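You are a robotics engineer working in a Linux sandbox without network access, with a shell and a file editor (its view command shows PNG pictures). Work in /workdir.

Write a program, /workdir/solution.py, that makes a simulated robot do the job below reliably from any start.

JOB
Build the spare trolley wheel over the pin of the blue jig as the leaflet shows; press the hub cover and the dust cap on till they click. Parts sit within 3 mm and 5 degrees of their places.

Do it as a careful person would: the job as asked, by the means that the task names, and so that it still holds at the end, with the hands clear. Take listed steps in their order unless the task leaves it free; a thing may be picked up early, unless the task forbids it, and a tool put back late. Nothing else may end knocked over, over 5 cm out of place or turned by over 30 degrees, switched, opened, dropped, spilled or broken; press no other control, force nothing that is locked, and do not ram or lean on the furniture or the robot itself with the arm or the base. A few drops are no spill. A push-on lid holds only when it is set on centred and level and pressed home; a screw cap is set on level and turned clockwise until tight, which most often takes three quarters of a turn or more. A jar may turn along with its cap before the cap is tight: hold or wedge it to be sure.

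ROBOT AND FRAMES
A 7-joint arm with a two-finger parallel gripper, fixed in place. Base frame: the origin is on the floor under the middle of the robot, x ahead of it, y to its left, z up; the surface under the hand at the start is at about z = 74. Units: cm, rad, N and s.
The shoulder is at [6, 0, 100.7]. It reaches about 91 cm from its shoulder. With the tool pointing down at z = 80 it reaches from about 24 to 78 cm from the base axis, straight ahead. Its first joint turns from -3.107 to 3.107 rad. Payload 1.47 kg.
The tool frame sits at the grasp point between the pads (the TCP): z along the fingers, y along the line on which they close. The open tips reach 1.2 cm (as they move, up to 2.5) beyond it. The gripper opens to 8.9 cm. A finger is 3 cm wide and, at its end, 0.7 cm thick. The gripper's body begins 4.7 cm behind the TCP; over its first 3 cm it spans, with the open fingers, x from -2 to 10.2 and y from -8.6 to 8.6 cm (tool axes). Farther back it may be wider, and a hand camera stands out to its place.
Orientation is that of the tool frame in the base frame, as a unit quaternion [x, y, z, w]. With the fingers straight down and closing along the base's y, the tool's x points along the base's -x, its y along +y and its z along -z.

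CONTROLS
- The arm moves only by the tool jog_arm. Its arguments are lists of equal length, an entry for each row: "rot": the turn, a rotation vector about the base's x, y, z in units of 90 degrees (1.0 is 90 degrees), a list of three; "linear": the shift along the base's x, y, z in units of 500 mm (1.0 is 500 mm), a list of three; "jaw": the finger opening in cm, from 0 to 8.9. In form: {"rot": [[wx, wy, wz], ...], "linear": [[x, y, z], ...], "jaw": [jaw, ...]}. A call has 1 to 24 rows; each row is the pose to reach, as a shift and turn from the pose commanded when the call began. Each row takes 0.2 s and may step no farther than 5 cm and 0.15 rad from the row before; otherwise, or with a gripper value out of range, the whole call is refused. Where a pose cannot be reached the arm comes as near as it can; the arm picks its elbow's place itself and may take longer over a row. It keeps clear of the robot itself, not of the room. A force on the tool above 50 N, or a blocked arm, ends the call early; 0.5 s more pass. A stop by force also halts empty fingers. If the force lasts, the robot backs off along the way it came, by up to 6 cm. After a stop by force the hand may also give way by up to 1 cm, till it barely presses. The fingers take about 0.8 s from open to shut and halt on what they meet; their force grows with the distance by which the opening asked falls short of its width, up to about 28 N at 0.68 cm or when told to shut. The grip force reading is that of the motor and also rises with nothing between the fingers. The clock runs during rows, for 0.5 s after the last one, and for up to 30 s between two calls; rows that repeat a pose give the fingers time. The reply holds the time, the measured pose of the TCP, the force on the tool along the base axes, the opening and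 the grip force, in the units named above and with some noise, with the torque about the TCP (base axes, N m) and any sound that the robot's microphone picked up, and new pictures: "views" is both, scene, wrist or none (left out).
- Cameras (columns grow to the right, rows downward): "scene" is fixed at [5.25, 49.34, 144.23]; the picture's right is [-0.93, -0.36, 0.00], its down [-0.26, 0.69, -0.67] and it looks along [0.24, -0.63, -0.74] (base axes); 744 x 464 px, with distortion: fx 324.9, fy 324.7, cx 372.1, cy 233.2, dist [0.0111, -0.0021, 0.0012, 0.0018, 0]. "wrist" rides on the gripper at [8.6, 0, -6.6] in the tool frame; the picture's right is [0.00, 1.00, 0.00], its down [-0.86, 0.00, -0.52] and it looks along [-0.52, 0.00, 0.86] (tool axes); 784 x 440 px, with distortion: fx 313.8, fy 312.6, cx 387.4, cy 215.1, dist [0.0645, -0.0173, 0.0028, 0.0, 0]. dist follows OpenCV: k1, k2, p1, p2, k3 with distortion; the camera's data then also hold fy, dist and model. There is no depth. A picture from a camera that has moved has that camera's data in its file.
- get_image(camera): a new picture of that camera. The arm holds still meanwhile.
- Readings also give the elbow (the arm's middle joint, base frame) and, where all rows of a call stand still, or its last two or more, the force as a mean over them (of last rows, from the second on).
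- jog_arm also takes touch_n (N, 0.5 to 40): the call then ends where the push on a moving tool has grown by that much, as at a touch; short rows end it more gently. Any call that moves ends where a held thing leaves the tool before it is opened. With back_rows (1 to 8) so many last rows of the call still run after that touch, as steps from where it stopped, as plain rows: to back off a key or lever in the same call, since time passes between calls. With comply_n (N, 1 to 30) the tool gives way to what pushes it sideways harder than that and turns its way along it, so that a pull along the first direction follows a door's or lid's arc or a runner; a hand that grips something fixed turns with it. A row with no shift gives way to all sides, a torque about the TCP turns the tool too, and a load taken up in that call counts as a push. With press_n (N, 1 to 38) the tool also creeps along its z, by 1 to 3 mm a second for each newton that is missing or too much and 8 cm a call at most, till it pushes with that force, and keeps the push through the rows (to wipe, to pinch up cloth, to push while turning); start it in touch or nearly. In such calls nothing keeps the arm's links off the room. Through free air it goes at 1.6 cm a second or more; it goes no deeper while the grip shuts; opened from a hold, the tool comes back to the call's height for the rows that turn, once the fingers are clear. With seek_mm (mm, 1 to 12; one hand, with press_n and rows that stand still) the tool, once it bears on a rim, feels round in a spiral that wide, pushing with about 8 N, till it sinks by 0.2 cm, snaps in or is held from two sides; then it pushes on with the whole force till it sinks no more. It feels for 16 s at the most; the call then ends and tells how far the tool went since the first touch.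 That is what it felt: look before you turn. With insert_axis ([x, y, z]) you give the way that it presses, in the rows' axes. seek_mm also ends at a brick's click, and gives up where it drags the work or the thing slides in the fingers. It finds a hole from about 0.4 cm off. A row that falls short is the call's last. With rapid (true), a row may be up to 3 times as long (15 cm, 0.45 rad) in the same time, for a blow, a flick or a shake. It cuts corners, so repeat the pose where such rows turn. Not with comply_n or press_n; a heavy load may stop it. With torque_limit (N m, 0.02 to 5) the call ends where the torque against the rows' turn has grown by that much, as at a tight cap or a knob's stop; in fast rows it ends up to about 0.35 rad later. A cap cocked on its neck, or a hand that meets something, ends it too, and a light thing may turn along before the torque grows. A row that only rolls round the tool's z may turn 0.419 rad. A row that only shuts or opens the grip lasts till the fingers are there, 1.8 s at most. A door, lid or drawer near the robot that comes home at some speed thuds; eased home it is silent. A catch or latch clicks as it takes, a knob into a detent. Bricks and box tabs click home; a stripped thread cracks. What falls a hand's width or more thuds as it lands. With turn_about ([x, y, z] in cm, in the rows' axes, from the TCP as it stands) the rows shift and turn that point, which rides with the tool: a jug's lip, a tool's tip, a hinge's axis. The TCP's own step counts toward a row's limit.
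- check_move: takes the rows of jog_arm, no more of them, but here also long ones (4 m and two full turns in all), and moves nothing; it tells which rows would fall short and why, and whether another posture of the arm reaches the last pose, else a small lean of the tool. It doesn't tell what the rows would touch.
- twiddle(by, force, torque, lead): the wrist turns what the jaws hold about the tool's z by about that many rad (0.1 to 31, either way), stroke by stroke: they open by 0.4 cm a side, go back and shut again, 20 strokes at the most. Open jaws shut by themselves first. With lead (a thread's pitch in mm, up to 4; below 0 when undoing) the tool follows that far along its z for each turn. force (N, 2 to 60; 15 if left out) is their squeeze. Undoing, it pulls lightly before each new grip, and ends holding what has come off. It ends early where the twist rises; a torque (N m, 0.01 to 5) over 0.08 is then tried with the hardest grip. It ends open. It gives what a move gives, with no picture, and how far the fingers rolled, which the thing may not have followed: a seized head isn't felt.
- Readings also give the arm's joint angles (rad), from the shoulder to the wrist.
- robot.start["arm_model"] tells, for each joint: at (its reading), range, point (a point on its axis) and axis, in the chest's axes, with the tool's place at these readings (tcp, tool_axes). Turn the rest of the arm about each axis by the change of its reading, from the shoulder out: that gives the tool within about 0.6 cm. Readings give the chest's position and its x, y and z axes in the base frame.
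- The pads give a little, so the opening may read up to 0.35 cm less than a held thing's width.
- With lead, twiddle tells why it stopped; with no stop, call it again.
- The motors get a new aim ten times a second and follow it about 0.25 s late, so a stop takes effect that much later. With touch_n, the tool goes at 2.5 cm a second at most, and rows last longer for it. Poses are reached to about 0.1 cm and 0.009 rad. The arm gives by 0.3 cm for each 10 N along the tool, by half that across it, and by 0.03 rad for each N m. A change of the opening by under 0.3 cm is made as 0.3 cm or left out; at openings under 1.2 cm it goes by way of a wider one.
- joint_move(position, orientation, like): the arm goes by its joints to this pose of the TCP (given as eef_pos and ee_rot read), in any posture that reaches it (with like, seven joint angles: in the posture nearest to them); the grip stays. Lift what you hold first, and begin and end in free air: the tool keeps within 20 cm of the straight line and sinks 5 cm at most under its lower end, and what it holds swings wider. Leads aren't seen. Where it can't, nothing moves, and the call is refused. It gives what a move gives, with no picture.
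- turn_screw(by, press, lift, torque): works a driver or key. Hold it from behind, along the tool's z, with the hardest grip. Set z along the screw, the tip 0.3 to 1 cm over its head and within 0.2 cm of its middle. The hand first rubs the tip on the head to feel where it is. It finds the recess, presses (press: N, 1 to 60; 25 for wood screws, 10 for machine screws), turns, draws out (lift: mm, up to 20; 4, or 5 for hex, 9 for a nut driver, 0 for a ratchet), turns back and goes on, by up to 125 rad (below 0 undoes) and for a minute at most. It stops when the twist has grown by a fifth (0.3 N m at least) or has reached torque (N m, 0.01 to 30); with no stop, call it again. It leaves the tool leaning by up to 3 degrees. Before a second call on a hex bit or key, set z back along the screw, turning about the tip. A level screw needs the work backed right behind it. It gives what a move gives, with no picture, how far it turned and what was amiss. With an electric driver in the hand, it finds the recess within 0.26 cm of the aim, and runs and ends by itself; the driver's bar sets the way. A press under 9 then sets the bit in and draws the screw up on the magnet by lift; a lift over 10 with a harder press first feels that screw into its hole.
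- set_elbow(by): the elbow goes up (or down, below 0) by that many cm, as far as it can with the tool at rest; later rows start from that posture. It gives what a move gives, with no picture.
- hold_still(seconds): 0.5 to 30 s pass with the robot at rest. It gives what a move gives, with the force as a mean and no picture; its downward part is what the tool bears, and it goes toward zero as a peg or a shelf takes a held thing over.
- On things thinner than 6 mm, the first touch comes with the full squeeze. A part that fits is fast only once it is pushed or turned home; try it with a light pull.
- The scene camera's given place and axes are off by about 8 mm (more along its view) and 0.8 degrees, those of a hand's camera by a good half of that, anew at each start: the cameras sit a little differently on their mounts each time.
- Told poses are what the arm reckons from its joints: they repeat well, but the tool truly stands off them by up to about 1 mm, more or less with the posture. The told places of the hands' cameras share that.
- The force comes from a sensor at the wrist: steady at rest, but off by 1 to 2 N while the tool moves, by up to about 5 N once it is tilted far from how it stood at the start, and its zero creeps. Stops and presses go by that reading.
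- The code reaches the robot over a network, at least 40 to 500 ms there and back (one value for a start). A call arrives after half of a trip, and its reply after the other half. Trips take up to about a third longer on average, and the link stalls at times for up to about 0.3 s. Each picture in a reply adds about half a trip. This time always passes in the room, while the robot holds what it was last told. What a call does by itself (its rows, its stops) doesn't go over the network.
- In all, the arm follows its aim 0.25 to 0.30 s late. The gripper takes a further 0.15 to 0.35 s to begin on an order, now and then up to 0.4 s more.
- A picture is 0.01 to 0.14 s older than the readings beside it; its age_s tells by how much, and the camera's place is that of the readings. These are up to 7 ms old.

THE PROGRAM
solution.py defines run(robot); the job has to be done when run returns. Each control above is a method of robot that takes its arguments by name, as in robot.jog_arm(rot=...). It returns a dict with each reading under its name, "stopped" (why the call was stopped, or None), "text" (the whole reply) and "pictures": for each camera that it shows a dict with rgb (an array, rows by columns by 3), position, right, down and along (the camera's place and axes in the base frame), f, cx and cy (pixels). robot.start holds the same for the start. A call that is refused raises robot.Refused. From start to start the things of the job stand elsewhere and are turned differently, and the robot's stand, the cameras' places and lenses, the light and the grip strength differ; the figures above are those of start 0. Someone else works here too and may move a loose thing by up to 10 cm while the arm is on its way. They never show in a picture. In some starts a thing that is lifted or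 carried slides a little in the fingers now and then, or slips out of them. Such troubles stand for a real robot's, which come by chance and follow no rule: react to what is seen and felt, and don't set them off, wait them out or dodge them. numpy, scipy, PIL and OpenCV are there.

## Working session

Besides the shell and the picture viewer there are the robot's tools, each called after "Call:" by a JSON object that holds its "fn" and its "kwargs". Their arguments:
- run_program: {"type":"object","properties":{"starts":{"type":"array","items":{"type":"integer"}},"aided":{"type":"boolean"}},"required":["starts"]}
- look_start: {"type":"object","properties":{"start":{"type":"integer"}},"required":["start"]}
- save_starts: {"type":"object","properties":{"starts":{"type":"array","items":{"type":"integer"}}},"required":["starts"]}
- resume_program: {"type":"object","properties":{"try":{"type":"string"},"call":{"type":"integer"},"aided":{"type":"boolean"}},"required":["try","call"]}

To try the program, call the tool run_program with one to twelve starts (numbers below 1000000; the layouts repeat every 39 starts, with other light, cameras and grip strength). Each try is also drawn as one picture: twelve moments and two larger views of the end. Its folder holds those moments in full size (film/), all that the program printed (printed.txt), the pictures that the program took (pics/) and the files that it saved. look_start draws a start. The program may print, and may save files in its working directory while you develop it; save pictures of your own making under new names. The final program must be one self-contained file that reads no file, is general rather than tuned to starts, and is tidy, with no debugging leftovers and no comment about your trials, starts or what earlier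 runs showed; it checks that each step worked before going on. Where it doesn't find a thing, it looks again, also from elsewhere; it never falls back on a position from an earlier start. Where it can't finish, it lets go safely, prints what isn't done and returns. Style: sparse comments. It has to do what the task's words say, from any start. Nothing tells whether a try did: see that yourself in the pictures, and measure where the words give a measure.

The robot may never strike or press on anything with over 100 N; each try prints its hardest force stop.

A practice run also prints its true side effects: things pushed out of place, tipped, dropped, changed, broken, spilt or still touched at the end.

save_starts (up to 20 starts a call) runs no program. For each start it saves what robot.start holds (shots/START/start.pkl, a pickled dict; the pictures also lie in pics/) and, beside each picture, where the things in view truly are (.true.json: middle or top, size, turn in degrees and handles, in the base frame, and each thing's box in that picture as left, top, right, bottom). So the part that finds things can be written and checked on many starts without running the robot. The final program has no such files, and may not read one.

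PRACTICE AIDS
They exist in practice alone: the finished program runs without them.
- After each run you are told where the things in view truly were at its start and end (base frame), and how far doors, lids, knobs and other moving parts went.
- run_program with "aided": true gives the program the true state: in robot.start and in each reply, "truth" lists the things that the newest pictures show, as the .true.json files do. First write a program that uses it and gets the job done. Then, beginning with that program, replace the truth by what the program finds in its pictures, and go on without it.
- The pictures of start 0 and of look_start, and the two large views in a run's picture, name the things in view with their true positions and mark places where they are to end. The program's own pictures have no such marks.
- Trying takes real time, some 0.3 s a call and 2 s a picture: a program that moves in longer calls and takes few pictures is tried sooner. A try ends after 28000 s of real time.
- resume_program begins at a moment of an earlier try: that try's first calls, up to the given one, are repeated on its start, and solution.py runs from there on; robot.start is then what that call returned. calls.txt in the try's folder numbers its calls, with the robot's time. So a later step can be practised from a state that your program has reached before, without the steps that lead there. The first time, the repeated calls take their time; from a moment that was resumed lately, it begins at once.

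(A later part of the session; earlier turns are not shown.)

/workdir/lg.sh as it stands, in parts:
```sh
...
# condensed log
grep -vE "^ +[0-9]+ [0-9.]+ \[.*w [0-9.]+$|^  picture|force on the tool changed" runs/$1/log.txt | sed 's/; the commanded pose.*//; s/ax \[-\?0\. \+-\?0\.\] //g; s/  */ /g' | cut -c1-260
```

```bash
cd /workdir && awk '/DROP bearing/{n++} n==1' runs/026_start201/log.txt | sed -n '/^sight/,/^STEP spacer/p' | sed 's/; the commanded pose.*//; s/  */ /g; s/stopped in row/S/; s/the force on the tool changed by as much as was asked//' | cut -c1-150 | awk '!/picture/' | head -70; cat pr.py
```

```text
sight bearing [58. 15.27 82.95] ax [ 0.1 -0.3] m 0.00 | bearing [58. 15.28 82.98] ax [-0.3 1.4] m 0.69 [58. 15.29 83.48] ('TRUE', ([58.1, 15.3, 83.5],
 81 160.6 [60.54 15.84 85.69] F [-0.1 0.5 -0.1] w 3.12
 82 163.3 [60.5 15.89 83.12] F [-0.4 0.1 0. ] w 3.12
 83 165.5 [60.5 15.88 82.72] F [ 0. 0.3 -0.1] w 3.12 S 7: 
lowered to 4.9
 84 167.0 [60.53 15.89 82.74] F [-0.12 0.3 0.19] w 4.32
 85 168.6 [60.45 15.92 86.04] F [-0.3 0.3 0.6] w 4.32
 86 170.3 [60.41 15.98 87.01] F [-0.3 0.3 0.1] w 8.88
inspect bearing [60.48 16. 80.1 ] ax [-0.4 -0.2] m 0.66 level 4.9 ('TRUE', ([60.5, 16.0, 80.6], 1, 5.0))
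 88 172.7 [60.52 15.99 87.03] F [-0.2 0.4 -0.1] w 1.68
 89 174.8 [60.46 16.04 84.43] F [-0.5 0.3 0.1] w 1.68
 90 176.1 [60.46 16.03 84.45] F [-0.56 0.21 0.06] w 1.68
 91 178.2 [60.53 16.03 83.64] F [-0.2 0.3 0.9] w 1.68 S 6: 
 92 179.9 [60.52 15.98 83.62] F [0.09 0.85 4.48] w 1.68
 93 182.2 [60.49 15.97 83.54] F [-0.46 0.62 6.79] w 1.68
 94 184.4 [60.37 15.95 82.95] F [-0.44 0.14 0.03] w 1.68
 95 186.2 [60.4 15.95 82.53] F [-0.31 0.16 0.2 ] w 1.68
 96 187.8 [60.41 15.98 82.26] F [-0.44 0.15 -0.03] w 1.68
 97 189.5 [60.42 15.96 81.9 ] F [-0.33 -0.06 0.26] w 1.68
 98 191.2 [60.45 15.99 81.5 ] F [-0.5 0.12 0.28] w 1.68
 99 192.9 [60.45 15.98 81.19] F [-0.46 0.07 0.22] w 1.68
 100 194.6 [60.47 15.99 80.87] F [-0.44 0.31 0.1 ] w 1.68
 101 196.2 [60.47 15.98 80.48] F [-0.64 0.23 0.26] w 1.68
 102 197.9 [60.47 15.96 80.16] F [-0.53 0.3 0.2 ] w 1.68
 103 199.6 [60.48 16. 79.8 ] F [-0.35 0.35 0.2 ] w 1.68
 104 201.3 [60.43 16. 79.63] F [-1.4 0.36 3.35] w 1.68
 105 202.9 [60.43 16. 79.62] F [-2.5 -0.03 7.9 ] w 1.68
 106 205.2 [60.46 15.99 79.62] F [-3.89 -0.08 11.36] w 1.68
 107 207.5 [60.47 15.99 79.61] F [-4.25 -0.97 13.54] w 1.68
 108 209.8 [60.51 16.01 79.61] F [-5.01 -0.94 15.44] w 1.72
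 109 212.1 [60.52 16.02 79.58] F [-4.55 0.18 17.61] w 1.72
 110 214.4 [60.56 16.02 79.51] F [-5.51 -0.89 20.1 ] w 1.76
 111 216.7 [60.6 16.03 79.43] F [-4.28 -0.22 20.12] w 1.72
 112 219.0 [60.6 15.99 79.41] F [-3.51 -1.11 21.38] w 1.72
 113 221.3 [60.59 16. 79.35] F [-4.32 -1.15 22.32] w 1.76
 114 223.6 [60.6 15.99 79.17] F [-4.33 -1.08 22.4 ] w 1.76
 115 225.0 [60.52 15.94 78.72] F [-1.3 -0.6 2.3] w 1.2 S 3: the force on the tool passed its limit at 124 N (the readings are from after the stop)
 116 226.6 [60.55 15.92 78.72] F [-1.62 -0.85 6.33] w 1.72
pressed True 0.02 [-1.62 -0.85 6.33]
 117 228.7 [60.43 16.03 85.92] F [-0.6 0.5 -0.1] w 1.68
 118 231.8 [60.5 15.98 86.94] F [-0.3 0. -0.1] w 8.84
inspect bearing [60.48 16.02 75.07] ax [-0.3 1. ] m 0.54 level -0.13 ('TRUE', ([60.5, 16.1, 75.7], 0, -9.0))
STEP spacer 0
sight spacer [58.65 15.53 82.97] ax [ 0.2 -0.3] m 0.00 | spacer [58.65 15.53 82.97] ax [0.3 0.2] m 0.54 [58.66 15.53 84.26] ('TRUE', ([58.7, 15.6, 84.
 226 632.0 [59.25 15.57 86.41] F [ 0.5 0.5 -0.1] w 1.8
 227 634.7 [59.25 15.63 84.05] F [0.8 0.2 0.4] w 1.8
 228 635.9 [59.26 15.61 84.08] F [0.6 0.3 0.3] w 1.8
 229 641.6 [59.29 15.53 81.17] F [0.8 0.3 0.3] w 1.8
 230 645.6 [59.33 15.56 79.69] F [0.6 0.2 0.9] w 1.8 S 15: 
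lowered to 1.03
 231 647.3 [59.34 15.56 79.69] F [0.72 0.17 0.41] w 3.0
 232 649.2 [59.25 15.56 86. ] F [0.7 0.2 0.1] w 3.0
 233 650.4 [59.25 15.54 86.94] F [ 0.7 0.3 -0.1] w 3.0
 234 653.2 [ 60.6 16.07 104.96] F [0.2 0. 0.1] w 3.0
 236 656.0 [60.44 16.04 87.01] F [-0.1 0.3 -0.7] w 8.88
inspect spacer [60.46 16.01 76.07] ax [ 1.6 -0.6] m 0.52 level 0.87 ('TRUE', ([60.6, 16.0, 77.5], 0, 80.0))
 238 659.1 [ 56.36 26.64 104.97] F [ 0. -0.1 0.4] w 8.88
 239 661.6 [ 56.41 26.6 104.98] F [0.5 0.4 0.1] w 8.88
 241 664.7 [ 62.78 4.83 104.99] F [ 0.1 0. -0.4] w 8.88
loose dish [72. 27.] 0.82; spacer [74. 55.] 0.31; spacer [75. 52.] 0.27; spacer [57. 40.] 0.20; cap [58. 2.] 0.77; tyre [42. 26.] 0.74; cover [46. 3.]
STEP dish 0
 243 670.4 [71.87 27.27 87.92] F [-0.2 0.4 -0.2] w 8.88
close 0.58 dish [72.24 27.51 74. ] ax [0. 0.] m 0.68
 245 673.7 [71.81 27.28 86.98] F [0.4 0. 0. ] w 5.6
 246 675.2 [71.81 27.33 81.16] F [-0.1 0.4 -0.5] w 5.6
hover dish [72.22 27.5 73.98] ax [0. 0.] m 0.63 lean 0.20 ('TRUE', ([72.2, 27.5, 75.5], 0, -87.0))
 248 677.0 [71.81 27.33 81.16] F [ 0. 0.4 -0.5] w 5.6
 249 679.7 [71.76 27.32 77.79] F [-0.1 0.4 0. ] w 5.6
 250 681.9 [71.77 27.33 77.83] F [ 0. 0.21 -0.21] w 3.92
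 251 683.4 [71.78 27.29 79.82] F [-0.3 0.3 -1.1] w 3.92
import sys,re,glob
kind=sys.argv[2]
for d in sorted(glob.glob(f'runs/{sys.argv[1]}_*')):
    seq=[];k=''
    for l in open(d+'/log.txt'):
        if l.startswith('STEP'): k=l.split()[1]
        if l.startswith('inspect'): seq=[]
        m=re.match(r' +\d+ [\d.]+ \[(.*?)\] F \[(.*?)\]',l)
        if m: seq.append((float(m[1].split()[2]),float(m[2].split()[2]),'!' if 'passed its' in l else '*' if 'snap' in l else ''))
        if l.startswith('pressed') and k==kind:
            z0=seq[-1][0]-float(l.split()[2]); print(d[-3:],' '.join(f'{z-z0:.1f}/{f:.0f}{s}' for z,f,s in seq[4:]))
```

```bash
cd /workdir && python pr.py 025 bearing | cut -c1-330
```

```text
164 1.4/5 1.4/8 1.4/12 1.3/13 1.3/17 1.2/18 1.2/18 1.1/22 1.1/23 0.8/22 0.8/24 0.3/20 0.0/21
164 4.9/4 4.9/6 4.4/4 4.4/10 4.3/9 4.3/13 4.3/15 4.2/17 4.2/20 4.1/21 4.1/22 3.7/19
165 5.0/4 4.9/5 4.8/8 4.8/11 4.3/6 3.5/-1 3.2/-0 2.8/-0 2.5/-0 2.1/-0 1.7/-0 1.4/-0 1.1/-0 1.0/5 1.0/8 0.9/11 0.9/14 0.8/15 0.8/17 0.7/19 0.4/18 0.3/17 0.1/18
165 5.0/4 5.0/5 4.8/7 4.8/9 4.8/10 3.8/-0 3.8/4 3.8/9 3.8/11 3.8/14 3.8/15 3.8/19 3.8/21 3.8/22 3.8/27 3.8/29 3.6/30
166 4.9/4 4.7/4 4.7/6 4.6/7 4.1/2 4.1/8 3.5/-0 3.1/-0 2.8/-0 2.5/-0 2.1/-0 1.7/-0 1.4/-0 1.1/-0 0.7/-1 0.5/1 0.4/6 0.3/9 0.2/9 0.2/11 0.2/14 0.1/16
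166 4.9/5 4.8/5 4.7/8 4.7/9 4.5/12 4.5/13 4.5/16 4.1/13 4.0/15 3.8/14 3.7/17
168 4.9/4 4.8/6 4.8/7 4.7/12 4.7/12 3.7/-0 3.3/-0 3.0/-0 2.6/-0 2.2/-0 1.9/-0 1.6/-0 1.2/-0 0.8/-0 0.5/-0 0.2/-1 0.1/4
168 4.9/5 4.8/6 4.7/7 4.7/12 4.7/13 4.5/13 4.5/17 4.5/18 4.5/22 4.5/25 4.2/22 3.9/20 3.7/22
180 4.8/5 4.8/7 4.7/8 4.7/11 4.6/14 4.6/14 4.5/15 4.5/17 4.5/18 4.4/21 2.7/0 2.7/5 2.7/10 2.7/14 2.6/17 2.6/19 2.4/20 2.4/20 2.3/20 2.2/21 2.1/21 2.0/20 0.2/0 -0.0/0 -0.1/6
180 4.8/4 4.7/6 4.7/8 4.7/10 4.6/12 4.6/16 4.5/16 4.4/19 4.3/20 3.9/15 3.8/19 3.7/19
183 4.8/3 4.7/4 4.6/7 4.5/8 4.2/5 4.1/8 4.1/8 4.0/9 3.9/9 3.7/10
186 5.0/4 4.9/8 4.9/10 4.7/11 4.7/12 4.7/16 4.1/10 4.1/15 3.7/16!
187 4.9/6 4.9/6 4.8/8 4.8/9 4.7/11 4.7/15 4.7/16 4.6/18 3.4/-0 3.1/-0 2.7/-0 2.4/-0 2.0/0 1.7/-0 1.3/-0 1.0/0 0.8/3 0.8/9 0.8/14 0.8/17 0.7/20 0.7/24 0.6/25 0.6/26 0.6/29 0.5/33 0.1/26
187 5.1/4 5.0/7 4.5/1 4.3/4 4.3/7 4.3/8 4.3/12 4.3/13 4.2/16 4.2/18 4.1/21 4.1/20 3.9/22 3.6/19
188 4.9/5 4.8/7 4.8/7 4.0/0 3.6/0 3.3/0 2.9/0 2.6/0 2.2/0 1.9/0 1.5/0 1.2/0 1.0/3 0.9/8 0.3/0 0.1/4
188 4.8/3 4.8/5 4.7/8 4.1/0 3.7/0 3.7/6
189 4.9/4 4.8/5 4.7/6 4.7/9 4.7/10 4.6/13 4.6/14 4.5/15 4.4/15 3.2/-0 2.8/-0 2.5/0 2.1/-0 1.8/0 1.5/0 1.1/0 0.8/0 0.4/0 0.1/0 0.0/5
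189 4.0/5 4.0/7 4.0/11 4.0/12 3.9/17 3.9/18 3.8/19 3.8/21 3.8/22 3.7/26
192 4.9/4 4.3/-0 4.0/-0 3.6/-0 3.3/-0 3.0/-0 2.5/-0 2.3/-0 1.9/-0 1.8/3 1.2/0 0.9/-0 0.6/-0 0.3/-0 0.2/4 0.1/7
194 4.9/5 4.9/7 4.8/8 4.8/8 4.8/11 4.7/13 4.7/15 4.7/20 4.7/21 4.5/22 4.5/22 2.6/1 2.3/1 1.9/0 1.6/1 1.3/1 0.9/1 0.5/1 0.2/1 0.0/4
194 4.2/5 4.2/7 4.2/12 4.2/14 4.1/16 4.1/18 4.0/18 4.0/20 4.0/21 4.0/24 4.0/26 3.7/24
```

```bash
cd /workdir && ls && cat build.sh && wc -l src/*.py && cat src/d_job.py
```

```text
__pycache__
ba0.py
build.sh
cal0.npy
devlib.py
e1.py
e10.py
e11.py
e12.py
e13.py
e14.py
e15.py
e16.py
e17.py
e18.py
e2.py
e3.py
e4.py
e5.py
e6.py
e7.py
e8.py
e9.py
ev.py
ev2.py
jigs.py
kin.py
layouts.pkl
lg.sh
pfit.py
pics
pr.py
prof.py
runs
shots
sm.py
sol_v1.py
sol_v2.py
sol_v3.py
sol_v4.py
solution.py
src
src_v2
src_v4
start0
t.py
tmp
tr.py
vis0.py
x1.py
x2.py
x3.py
x4.py
x5.py
x6.py
#!/bin/bash
# usage: build.sh [final | extra.py]
cd /workdir
if [ "$1" = final ]; then cat src/[a-x]_*.py | grep -v '#DEV$' > solution.py
else cat src/[a-y]_*.py $1 > solution.py; fi
python -m py_compile solution.py
  346 src/a_vision.py
  136 src/b_find.py
   82 src/c_arm.py
  466 src/d_job.py
   27 src/y_dev.py
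 1057 total


PIN_TIP = TABLE + HEIGHT['jig']
# The leaflet's order: each part with its seat above the jig's plate.
STEPS = [('sleeve', 0), ('bearing', 0), ('spacer', 1.0), ('dish', 0), ('tyre', 0.7), ('cover', 2.03), ('bearing', 3.61), ('cap', 3.65)]
CLICKS = ('cover', 'cap')
# Width between the pads, height of the fingers' lowest corner, rise of their end allowed at the part, shift sideways.
GRIP = {'sleeve': (1.2, 2.6, 0.9, 0), 'bearing': (3.2, 0.17, 0.1, 0), 'spacer': (1.8, 0.6, 0.6, 0), 'dish': (4.0, 1.2, 0.6, 0),
        'tyre': (1.75, 1.35, 0.1, 5.28), 'cover': (4.4, 1.72, 0.1, 0), 'cap': (5.07, 0.2, 0.2, 0)}
# For pressing a part home: the opening, the height of the face that the finger tips bear on, and the most force.
PRESS = {'bearing': (1.7, 1.0, 38), 'dish': (2.4, 3.0, 30), 'tyre': (OPEN, 2.46, 30), 'cover': (5.2, 1.58, 42), 'cap': (2.4, 1.32, 42)}
# Views of the jig for the camera's calibration: the tool's turn, and its place from the jig in its own axes.
CALIBRATION = [(0, (0, 0, -24)), (0, (-7, 0, -11)), (-1.3, (0, 0, -11)), (0, (-2, 10, -11)), (0, (-2, -10, -11)),
               (1.3, (0, 0, -11)), (0, (4, 0, -11))]


class Stuck(Exception):
    pass


def clearance(place, axes, opening, points):
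    """Least distance from the hand to these points."""
    q, half, tip = (points - place) @ axes, opening / 2, tip_reach(opening)
    q[:, 1] = abs(q[:, 1])
    boxes = [((-1.5, half, -5), (1.5, half + 0.7, tip)), ((-1.5, half, -5), (1.5, half + 1.3, tip - 1.9)),
             ((-1.7, 0, -5), (1.7, half + 2.9, tip - 4.3)), ((-1.7, 0, -5), (1.7, half + 4.5, tip - 5.6)),
             ((-2, 0, -20), (10.2, 8.6, -4.7)), ((-4.5, 0, -30), (4.5, 4.5, -7.7))]
    return min(np.linalg.norm(q - np.clip(q, low, high), axis=1).min() for low, high in boxes)


def grip_place(part, axes, side):
    width, low, rise, shift = GRIP[part.kind]
    if part.lying:
        end = part.middle + part.axis * np.sign(part.axis[:2] @ axes[:2, 0]) * (HEIGHT[part.kind] / 2 - 0.4)
        return end + UP * (0.17 - RADIUS[part.kind]) - axes @ [1.5, 0, tip_reach(width)]
    slope = abs(axes[:, 0] @ part.axis)
    inset = min(1.5, rise / (slope + 1e-6))
    return part.base + part.axis * (low + inset * slope) - axes @ [inset - 1.5, side * shift, tip_reach(width)]


def grip_choices(part, tries, needed_lean):
    """Ways to hold the tool to a part, each with a cost that changes from try to try."""
    bearing = bearing_of(part.middle)
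    if part.lying:
        # Leaning back here lets the hand stand the tube up without getting down to the table.
        for way in (part.axis, -part.axis):
            spin = np.angle((way[0] + 1j * way[1]) * np.exp(-1j * bearing))
            for lean in (-0.45, -0.35, -0.25, -0.15):
                cost = lean + 3 * way[2] + (0.1, 0.1, -0.2)[tries % 3] * abs(spin)
                yield cost, attitude(bearing + np.clip(spin, -2.9, 2.9), lean), 1
        return
    liked_spin = (0, 0, 0.9, 0.9, -0.9, -0.9)[tries % 6]
    tipped = turn(unit(np.cross(UP, part.axis)) * part.tilt)
    for spin in np.arange(-11, 12) * 0.2 if part.tilt > 0.3 else np.arange(-8, 9) * 0.2:
        for lean in np.arange(0, 0.81, 0.05):
            axes = tipped @ attitude(bearing + spin, lean)
            cost = lean + 2 * max(0, needed_lean - lean) + 0.1 * abs(spin - liked_spin)
            cost += 3 * max(0, -axes[2, 0] - 0.15) + max(0, abs(axes[2, 1]) - 0.3)
            for side in (1, -1) if GRIP[part.kind][3] else (1,):
                yield cost, axes, side


class Job:
    def __init__(self, robot):
        self.arm = Arm(robot)
        self.stack, self.loose, self.tops, self.undone = [], [], [], []
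        self.held, self.fall, self.spin, self.tries = None, None, 0.0, 0

    @property
    def pin(self):
        return self.stack[0].base

    @property
    def outward(self):
        return unit((self.pin - SHOULDER) * [1, 1, 0])

    @property
    def guard(self):
        """Once things are not where they were, the empty hand moves so that a touch stops it."""
        return {'touch_n': 10} if self.tries else {}

    def travel(self, place, axes, above=PIN_TIP + 6, **options):
        """Up, across and down."""
        arm = self.arm
        level = max(above, min(arm.place[2], place[2]))
        way = [(np.r_[arm.place[:2], max(level, arm.place[2])], arm.axes), (np.r_[place[:2], max(level, place[2])], axes), (place, axes)]
        return all(arm.go(p, a, **options) for p, a in way if np.linalg.norm(p - arm.place) + np.linalg.norm(a - arm.axes) > 1e-3)

    def rise(self, height=PIN_TIP + 5):
        for _ in range(3):
            if self.arm.place[2] < height - 0.1:
                self.arm.go(np.r_[self.arm.place[:2], height], step=1.5)

    def overview(self, bearing, distance=57, height=31):
        place = np.array([SHOULDER[0] + distance * np.cos(bearing), distance * np.sin(bearing), TABLE + height])
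        if self.arm.swung:
            self.travel(place, attitude(bearing, 0.5))
        if self.arm.twisted or not self.arm.swung:
            self.arm.swing(place, attitude(bearing, 0.5))
        return self.arm.look()

    def find_jig(self):
        arm = self.arm
        for bearing in (0.3, -0.25, 0.8, -0.8, 0.05, 1.3, -1.3):
            jig = TopView(self.overview(bearing)).spots('jig')[0]
            log('jig', show(jig))  #DEV
            if jig.match < 0.3:
                continue
            views = [self.overview(bearing_of(jig.base))]
            for spin, offset in CALIBRATION:
                axes = attitude(bearing_of(jig.base) + spin)
                arm.go(jig.base + axes @ offset, axes)
                views.append(arm.look())
            correction, jig = calibrate(views, jig)
            log('cal', correction * [1, 1, 1, 100, 100, 100], show(jig))  #DEV
            if jig.match > 0.7:
                arm.correction, self.stack = correction, [jig]
                return
        raise Stuck('the blue jig was not found')

    def spots(self, top, kind):
        found = top.spots(kind) + (top.lying_spots(kind) if self.tries and kind in TUBES else [])
        return [spot for spot in found if spot.match > 0.2 and (1 if spot.lying else 3) < flat_distance(spot.middle, self.pin) < 45
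                and flat_distance(spot.middle, SHOULDER) < 90]

    def survey(self, kinds, looks):
        """Lists where loose parts of these kinds seem to lie."""
        self.tops = [TopView(self.overview(bearing_of(self.pin) + spin, distance)) for spin, distance in looks]
        found = [spot for top in self.tops for kind in kinds for spot in self.spots(top, kind)]
        self.loose = [part for part in self.loose if part.kind not in kinds]
        for part in sorted(found, key=lambda part: -part.match):
            if all(flat_distance(part.middle, other.middle) > (3 if other.kind == part.kind else 2) for other in self.loose):
                self.loose.append(part)
        log('loose', *[f'{p.kind} {p.base[:2].round()} {p.match:.2f};' for p in self.loose])  #DEV

    def neighbours(self, part):
        return [other for other in self.loose if other.match > 0.4 and flat_distance(other.middle, part.middle) > 2]

    def plan_grip(self, part):
        """The way to hold the tool that is in reach, keeps clear of the other things and leans least."""
        points = np.vstack([body.outline(part.base + UP * 9)[0] for body in self.stack + self.neighbours(part)])
        # Leaning adds reach, and lifts the camera off the leaflet behind the jig.
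        lean = max((flat_distance(part.base, SHOULDER) - 66) / 30, min(((part.base - self.pin) @ self.outward - 13) / 20, 0.35))
        options = []
        for cost, axes, side in grip_choices(part, self.tries, lean):
            place = grip_place(part, axes, side)
            cost += max(0, 1.5 - spare_reach(place, axes))
            cost += max(0, 1.2 - clearance(place, axes, GRIP[part.kind][0] + 1.6, points))
            options.append((cost, axes, side))
        return min(options, key=lambda option: option[0])[1:]

    def close_look(self, guess):
        """Looks for the part from just above where it should be."""
        too_far = max(0, (guess.middle - self.pin) @ self.outward - 20)
        upright = Body(guess.kind, np.r_[guess.middle[:2], guess.base[2]] - too_far * self.outward)
        axes, side = self.plan_grip(upright)
        self.arm.jaw = OPEN
        self.travel(grip_place(upright, axes, side) + UP * 10, axes, **self.guard)
        view, found = self.arm.look(), []
        for spot in self.spots(TopView(view), guess.kind):
            part = locate(view, spot, 0.4, self.stack)
            if self.tries and guess.kind not in TUBES:
                askew = locate_askew(view, spot, self.stack)
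                part = askew if askew.match > max(part.match + 0.15, 0.4) else part
            log('close', round(spot.match, 2), show(part))  #DEV
            doubt = max(0, 1 - spot.match - part.match)
            if part.match > 0.25 and doubt < 0.28:
                found.append((flat_distance(part.middle, guess.middle) + 40 * doubt, part))
        part = min(found, key=lambda option: option[0])[1] if found else None
        if part and part.lying:
            self.arm.go(self.arm.place + axes[:, 1] * 8 * (-1) ** self.tries, **self.guard)
            part = locate_fallen([view, self.arm.look()], part, self.stack)
            log('fallen', show(part), part.middle, round(np.degrees(part.tilt)), truth(self.arm, part.kind, part))  #DEV
        return part

    def look_round(self, kind, point):
        """Looks for a flat part where it fell."""
        self.arm.jaw = OPEN
        views = [self.overview(bearing_of(point) + spin, flat_distance(point, SHOULDER) - 6, 18) for spin in (0.03, -0.15)]
        part = locate_dropped(views, kind, np.r_[point[:2], TABLE])
        log('dropped', show(part), part.middle, round(np.degrees(part.tilt)), truth(self.arm, kind, part))  #DEV
        return part if part.match > 0.25 else None

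    def seek(self, kind):
        part = self.look_round(kind, self.fall) if self.fall is not None and kind not in TUBES else None
        if part:
            return part
        for looks in ((), ((-0.3, 57), (0.3, 57)), ((0, 42), (-0.55, 50), (0.55, 50)), ((-0.15, 64), (0.15, 64))):
            if looks:
                self.survey([kind], looks)
            guesses = [part for part in self.loose if part.kind == kind and (self.tries or part.match > 0.3)]
            for guess in sorted(guesses, key=lambda part: -part.match)[:3]:
                self.loose.remove(guess)
                part = self.close_look(guess)
                if part:
                    return part
            self.tries += 1
        raise Stuck(f'the {kind} was not found')

    def pick(self, part):
        """Grips the part and lifts it. Tells whether it came along."""
        arm, (width, low, _, shift) = self.arm, GRIP[part.kind]
        axes, side = self.plan_grip(part)
        hover = UP * 5 if part.lying else part.axis * (HEIGHT[part.kind] - low + 1.5 + min(part.tilt, 0.3) * RADIUS[part.kind])
        arm.jaw = width + 1.6
        if not self.travel(grip_place(part, axes, side) + hover, axes, **self.guard):
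            return False
        part = locate(arm.look(), part, 0.5, self.stack, lean=0.05 if part.tilt > 0.01 else 1e-4)
        log('hover', show(part), 'lean %.2f' % np.arcsin(axes[2, 0]), truth(arm, part.kind, part))  #DEV
        place = grip_place(part, axes, side)
        if part.match < 0.22 or not arm.go(place + hover):
            return False
        arm.go(place, step=0.4, touch_n=6)
        if np.linalg.norm(arm.place - place) > (0.25 if part.lying else 0.5):
            arm.go(place + hover, step=1.5)
            return False
        arm.grip(0)
        if abs(arm.width - width) > 0.4:
            return False
        # The pads centre the part and set it square to their closing line.
        held = part.moved(arm.told[1].T, -arm.told[1].T @ arm.told[0])
        axis = unit(held.axis * [1, 0, 1]) * (np.sign(held.axis[0]) if part.lying else 1)
        self.held = Body(part.kind, held.middle * [1, 0, 1] + [0, side * shift, 0] - axis * HEIGHT[part.kind] / 2, axis)
        arm.go(arm.place + UP * 2, step=0.7)
        self.spin = 0.0
        if part.lying and self.holds():
            # The hand has to lie nearly flat to stand the tube up; pointing across keeps the forearm off the table.
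            self.spin = -np.copysign(1.2, bearing_of(self.pin))
            self.travel(self.pin + UP * 20, attitude(bearing_of(self.pin)))
        return self.holds()

    def holds(self):
        return self.held is not None and abs(self.arm.width - GRIP[self.held.kind][0]) < 0.5

    def carried(self):
        return self.held.moved(self.arm.told[1], self.arm.told[0])

    def let_go(self):
        self.held = None
        self.arm.grip(self.arm.width + 1.2)
        self.rise()
        if self.arm.twisted:
            self.overview(bearing_of(self.pin))

    def pose_for(self, point, spin=0.0):
        """The tool pose that stands the held part upright on point."""
        held = self.held
        axes = attitude(bearing_of(self.pin) + self.spin + spin, np.arctan2(held.axis[0], -held.axis[2]))
        axes = turn(np.cross(axes @ held.axis, UP)) @ axes
        return point - axes @ held.base, axes

    def sight(self):
        """Holds the part upright beside the pin and measures how it sits in the fingers."""
        back = self.outward * (min(RADIUS[self.held.kind], 4) + 1)
        place, axes = self.pose_for(np.r_[self.pin[:2], PIN_TIP + 2] - back)
        if not (self.travel(place, axes, place[2]) and self.holds()):
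            return False
        view = self.arm.look()
        guess = self.held.moved(view.tool_axes, view.tool)
        seen = locate(view, guess, 0.4, lean=0.02) if self.spin else locate_held(view, guess)
        log('sight', show(guess), '|', show(seen), seen.middle, truth(self.arm, seen.kind, seen))  #DEV
        self.held = seen.moved(view.tool_axes.T, -view.tool_axes.T @ view.tool)
        return seen.match > 0.25 or seen.kind in TUBES or self.tries > 2

    def work_down(self, pose, level_now, seat, limit, twist, click=False):
        """Pushes down step by step; against resistance the hand circles, and turns by twist for each step."""
        arm, clicks = self.arm, self.arm.clicks
        zero = arm.rest()[2]
        arm.go(*pose(seat - 0.3, 0), step=0.25, touch_n=3)
        aim = lowest = level_now()
        spin = force = idle = 0
        wanted = limit if click else 8
        for count in range(70):
            if arm.clicks > clicks if click else level_now() < seat + 0.15 and force > 3:
                return True
            stuck = level_now() > lowest - 0.06
            idle = idle + 1 if stuck and force > 0.8 * limit else 0
            wanted = min(limit, wanted + 2.5 * (stuck and force > wanted - 4))
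            lowest = min(lowest, level_now())
            if idle > 6 or lowest < seat - 0.9 or 'blocked' in str(arm.reply['stopped']):
                return False
            drop = np.clip((wanted - force) / 25, -0.3, 0.35)
            turning = twist * (force > 4) * (1 if count % 28 < 14 else -1)
            radius = 0.05 * idle + 0.07 * (force > 4)
            poses = []
            for k in (0.2, 0.4, 0.6, 0.8, 1, 1, 1) if radius else (0.5, 1, 1, 1):
                place, axes = pose(aim - k * drop, spin + k * turning)
                phase = 2.5 * np.pi * k + count
                poses.append((place - 0.015 * force * self.outward + radius * (k < 1) * np.array([np.cos(phase), np.sin(phase), 0]), axes))
            arm.rows(poses)
            aim, spin, force = aim - drop, spin + turning, arm.force[2] - zero
            if arm.reply['stopped']:
                aim = level_now()
        return False

    def insert(self, seat):
        """Brings the held part down over the pin and lets it go there. Tells whether that worked."""
        arm = self.arm
        level_now = lambda: self.carried().base[2] - PLATE
        pose = lambda level, spin=0: self.pose_for(np.r_[aim, PLATE + level], spin)
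        clear, threaded = PIN_TIP - PLATE + 2, HEIGHT['sleeve'] + 0.3
        for offset in (0, 0, 0.25, -0.25):
            if not self.sight():
                return False
            aim = target = (self.pin + offset * self.outward)[:2]
            arm.go(*pose(clear))
            if arm.go(*pose(threaded), step=0.3, touch_n=3.5):
                for _ in range(3):
                    miss = target - self.carried().base[:2]
                    if np.linalg.norm(miss) > 0.035:
                        aim = aim + 0.7 * miss
                        arm.go(*pose(threaded))
                arm.go(*pose(seat - 0.3), step=0.12, touch_n=3.5)
            log('lowered to', round(level_now(), 2))  #DEV
            if not self.holds():
                return False
            if level_now() < threaded - 0.05:
                if self.held.kind in TUBES and level_now() > seat + 0.1:
                    self.work_down(pose, level_now, seat, 10, 0.08)
                    log('worked to', round(level_now(), 2))  #DEV
                self.let_go()
                return True
            arm.go(*pose(clear), step=1)
        return False

    def free_spot(self, part):
        """The nearest bare place on the table that takes the part clear of the wheel."""
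        radius, options = RADIUS[part.kind], []
        for top in self.tops:
            points, room = top.points[::7, ::7], top.room(part)[::7, ::7] - radius
            distance = lambda point: np.linalg.norm(points - point[:2], axis=-1)
            for other in self.neighbours(part) + [Body('tyre', self.pin)]:
                room = np.minimum(room, distance(other.base) - RADIUS[other.kind] - radius)
            cost = distance(part.base) + 20 * np.maximum(3 - room, 0) + 5 * np.maximum(abs(distance(SHOULDER) - 52) - 12, 0)
            cost += 5 * np.maximum(distance(self.pin) - 22, 0)
            best = np.unravel_index(cost.argmin(), cost.shape)
            options.append((cost[best], *points[best]))
        log('spot', np.array(min(options)))  #DEV
        return np.r_[min(options)[1:], TABLE]

    def put_down(self, spot):
        arm = self.arm
        place = arm.place + spot - self.carried().base
        self.travel(place + UP * 10, arm.axes, 0)
        arm.go(place - UP * 0.5, step=0.4, touch_n=3)
        self.let_go()

    def make_room(self, kinds, radius):
        """Moves aside the loose parts that lie within radius of the pin."""
        crowds = lambda part, gap: flat_distance(part.base, self.pin) < radius + RADIUS[part.kind] + gap
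        for _ in range(6):
            self.survey(kinds, ((0.2, 57), (-0.2, 57)))
            near = [self.close_look(part) for part in self.loose if part.kind in kinds and crowds(part, 1.2)]
            near = [part for part in near if part and crowds(part, 0.8)]
            if not near:
                return
            log('NOTE room', near[0].kind)  #DEV
            spot = self.free_spot(near[0])
            if self.pick(near[0]):
                self.put_down(spot)
            else:
                self.let_go()

    def inspect(self, kind, seat, spin=0.0):
        """The part as it sits on the pin."""
        self.arm.jaw = OPEN
        self.travel(self.pin + UP * 13, attitude(bearing_of(self.pin) + spin), 0)
        view = self.arm.look()
        guess = Body(kind, np.r_[self.pin[:2], PLATE + seat])
        starts = [guess] + search(view, guess, np.arange(-0.3, 6 - seat, 0.06)[:, None] * UP, self.stack)
        part = best_of(refine([view], start, (0.05, 0.05, 0.3), 0.05, self.stack) for start in starts)
        log('inspect', show(part), 'level', round(part.base[2] - PLATE, 2), truth(self.arm, kind, part))  #DEV
        return part

    def press(self, part, seat):
        """Presses the part on with both finger tips. Tells whether it was felt or heard to go home."""
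        arm = self.arm
        jaw, face, limit = PRESS[part.kind]
        twist = 0.1 * (part.kind not in CLICKS)
        above = PLATE + face + tip_reach(jaw)
        pose = lambda level, spin: (np.r_[self.pin[:2], above + level], attitude(bearing_of(self.pin) + spin - 5 * twist))
        level_now = lambda: arm.told[0][2] - above
        arm.jaw = jaw
        arm.go(*pose(level_now(), 0))
        arm.go(*pose(part.base[2] - PLATE + 0.8 + RADIUS[part.kind] * np.sin(part.tilt), 0), step=0.5, touch_n=5)
        done = self.work_down(pose, level_now, seat, limit, twist, part.kind in CLICKS)
        log('pressed', done, round(level_now(), 2), arm.force)  #DEV
        self.rise()
        return done

    def fetch(self, kind, seat):
        """Brings a part of that kind onto the pin. Tells whether it seems to be there."""
        log('STEP', kind, self.tries); checkpoint(self)  #DEV
        part = self.seek(kind)
        if self.pick(part) and self.insert(seat):
            return True
        self.loose = [other for other in self.loose if other.kind != kind]
        if self.holds():
            self.loose.append(Body(kind, self.free_spot(part)))
            self.put_down(self.loose[-1].base)
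        elif self.held:
            self.fall = self.carried().middle
            self.loose.append(Body(kind, np.r_[self.fall[:2], TABLE]))
            log('NOTE SLIP', self.carried().base)  #DEV
            self.let_go()
            return flat_distance(self.loose[-1].base, self.pin) < 2 and self.inspect(kind, seat).match > 0.45
        else:
            self.let_go()
        return False

    def settle(self, kind, seat):
        """Sees that the part is down on its seat, and helps it there. Tells whether it is on the pin at all."""
        pressed = False
        for spin in (0, 0, 0.7, -0.7, 0.3):
            part = self.inspect(kind, seat, spin)
            seen, gap = part.match > 0.25, part.base[2] - PLATE - seat
            down = seen and part.tilt < 0.15 and -0.4 < gap < (0.4 if pressed or kind in CLICKS else 0.22)
            if (down or not seen) if pressed else (down and kind not in CLICKS):
                return True
            if kind in PRESS and part.tilt < 0.2:
                pressed = self.press(part, seat)
            elif seen:
                log('NOTE regrip')  #DEV
                if not (self.pick(part) and self.insert(seat)):
                    if self.holds():
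                        raise Stuck(f'the {kind} could not be set straight')
                    self.let_go()
        if down:
            self.undone.append(f'the {kind} was not heard to click')
        elif seen:
            raise Stuck(f'the {kind} is not down on its seat')
        return seen

    def build(self):
        self.find_jig()
        self.survey(list(GRIP), ((0.25, 57), (-0.25, 57)))
        for kind, seat in STEPS:
            self.fall, self.tries = None, 0
            if kind == 'dish':
                self.make_room(['tyre', 'cover', 'bearing', 'cap'], RADIUS['dish'])
            if kind == 'tyre':
                self.make_room(['cover', 'bearing', 'cap'], RADIUS['tyre'])
            while not (self.fetch(kind, seat) and self.settle(kind, seat)):
                self.tries += 1
                if self.tries > 9:
                    raise Stuck(f'the {kind} could not be put on the pin')
            self.stack.append(Body(kind, np.r_[self.pin[:2], PLATE + seat]))

    def withdraw(self):
        if self.holds():
            self.rise()
            self.put_down(self.free_spot(self.carried()))
        self.let_go()
        self.rise(TABLE + 25)


def run(robot):
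    robot = Counted(robot)  #DEV
    job = Job(robot)
    for action in (job.build, job.withdraw):
        try:
            action()
        except (Stuck, robot.Refused) as trouble:
            job.undone.append(str(trouble))
    job.undone += [f'the {kind} is not fitted' for kind, _ in STEPS[max(len(job.stack) - 1, 0):]]
    print('Not done: ' + '; '.join(job.undone) if job.undone else 'The wheel is built.')
```

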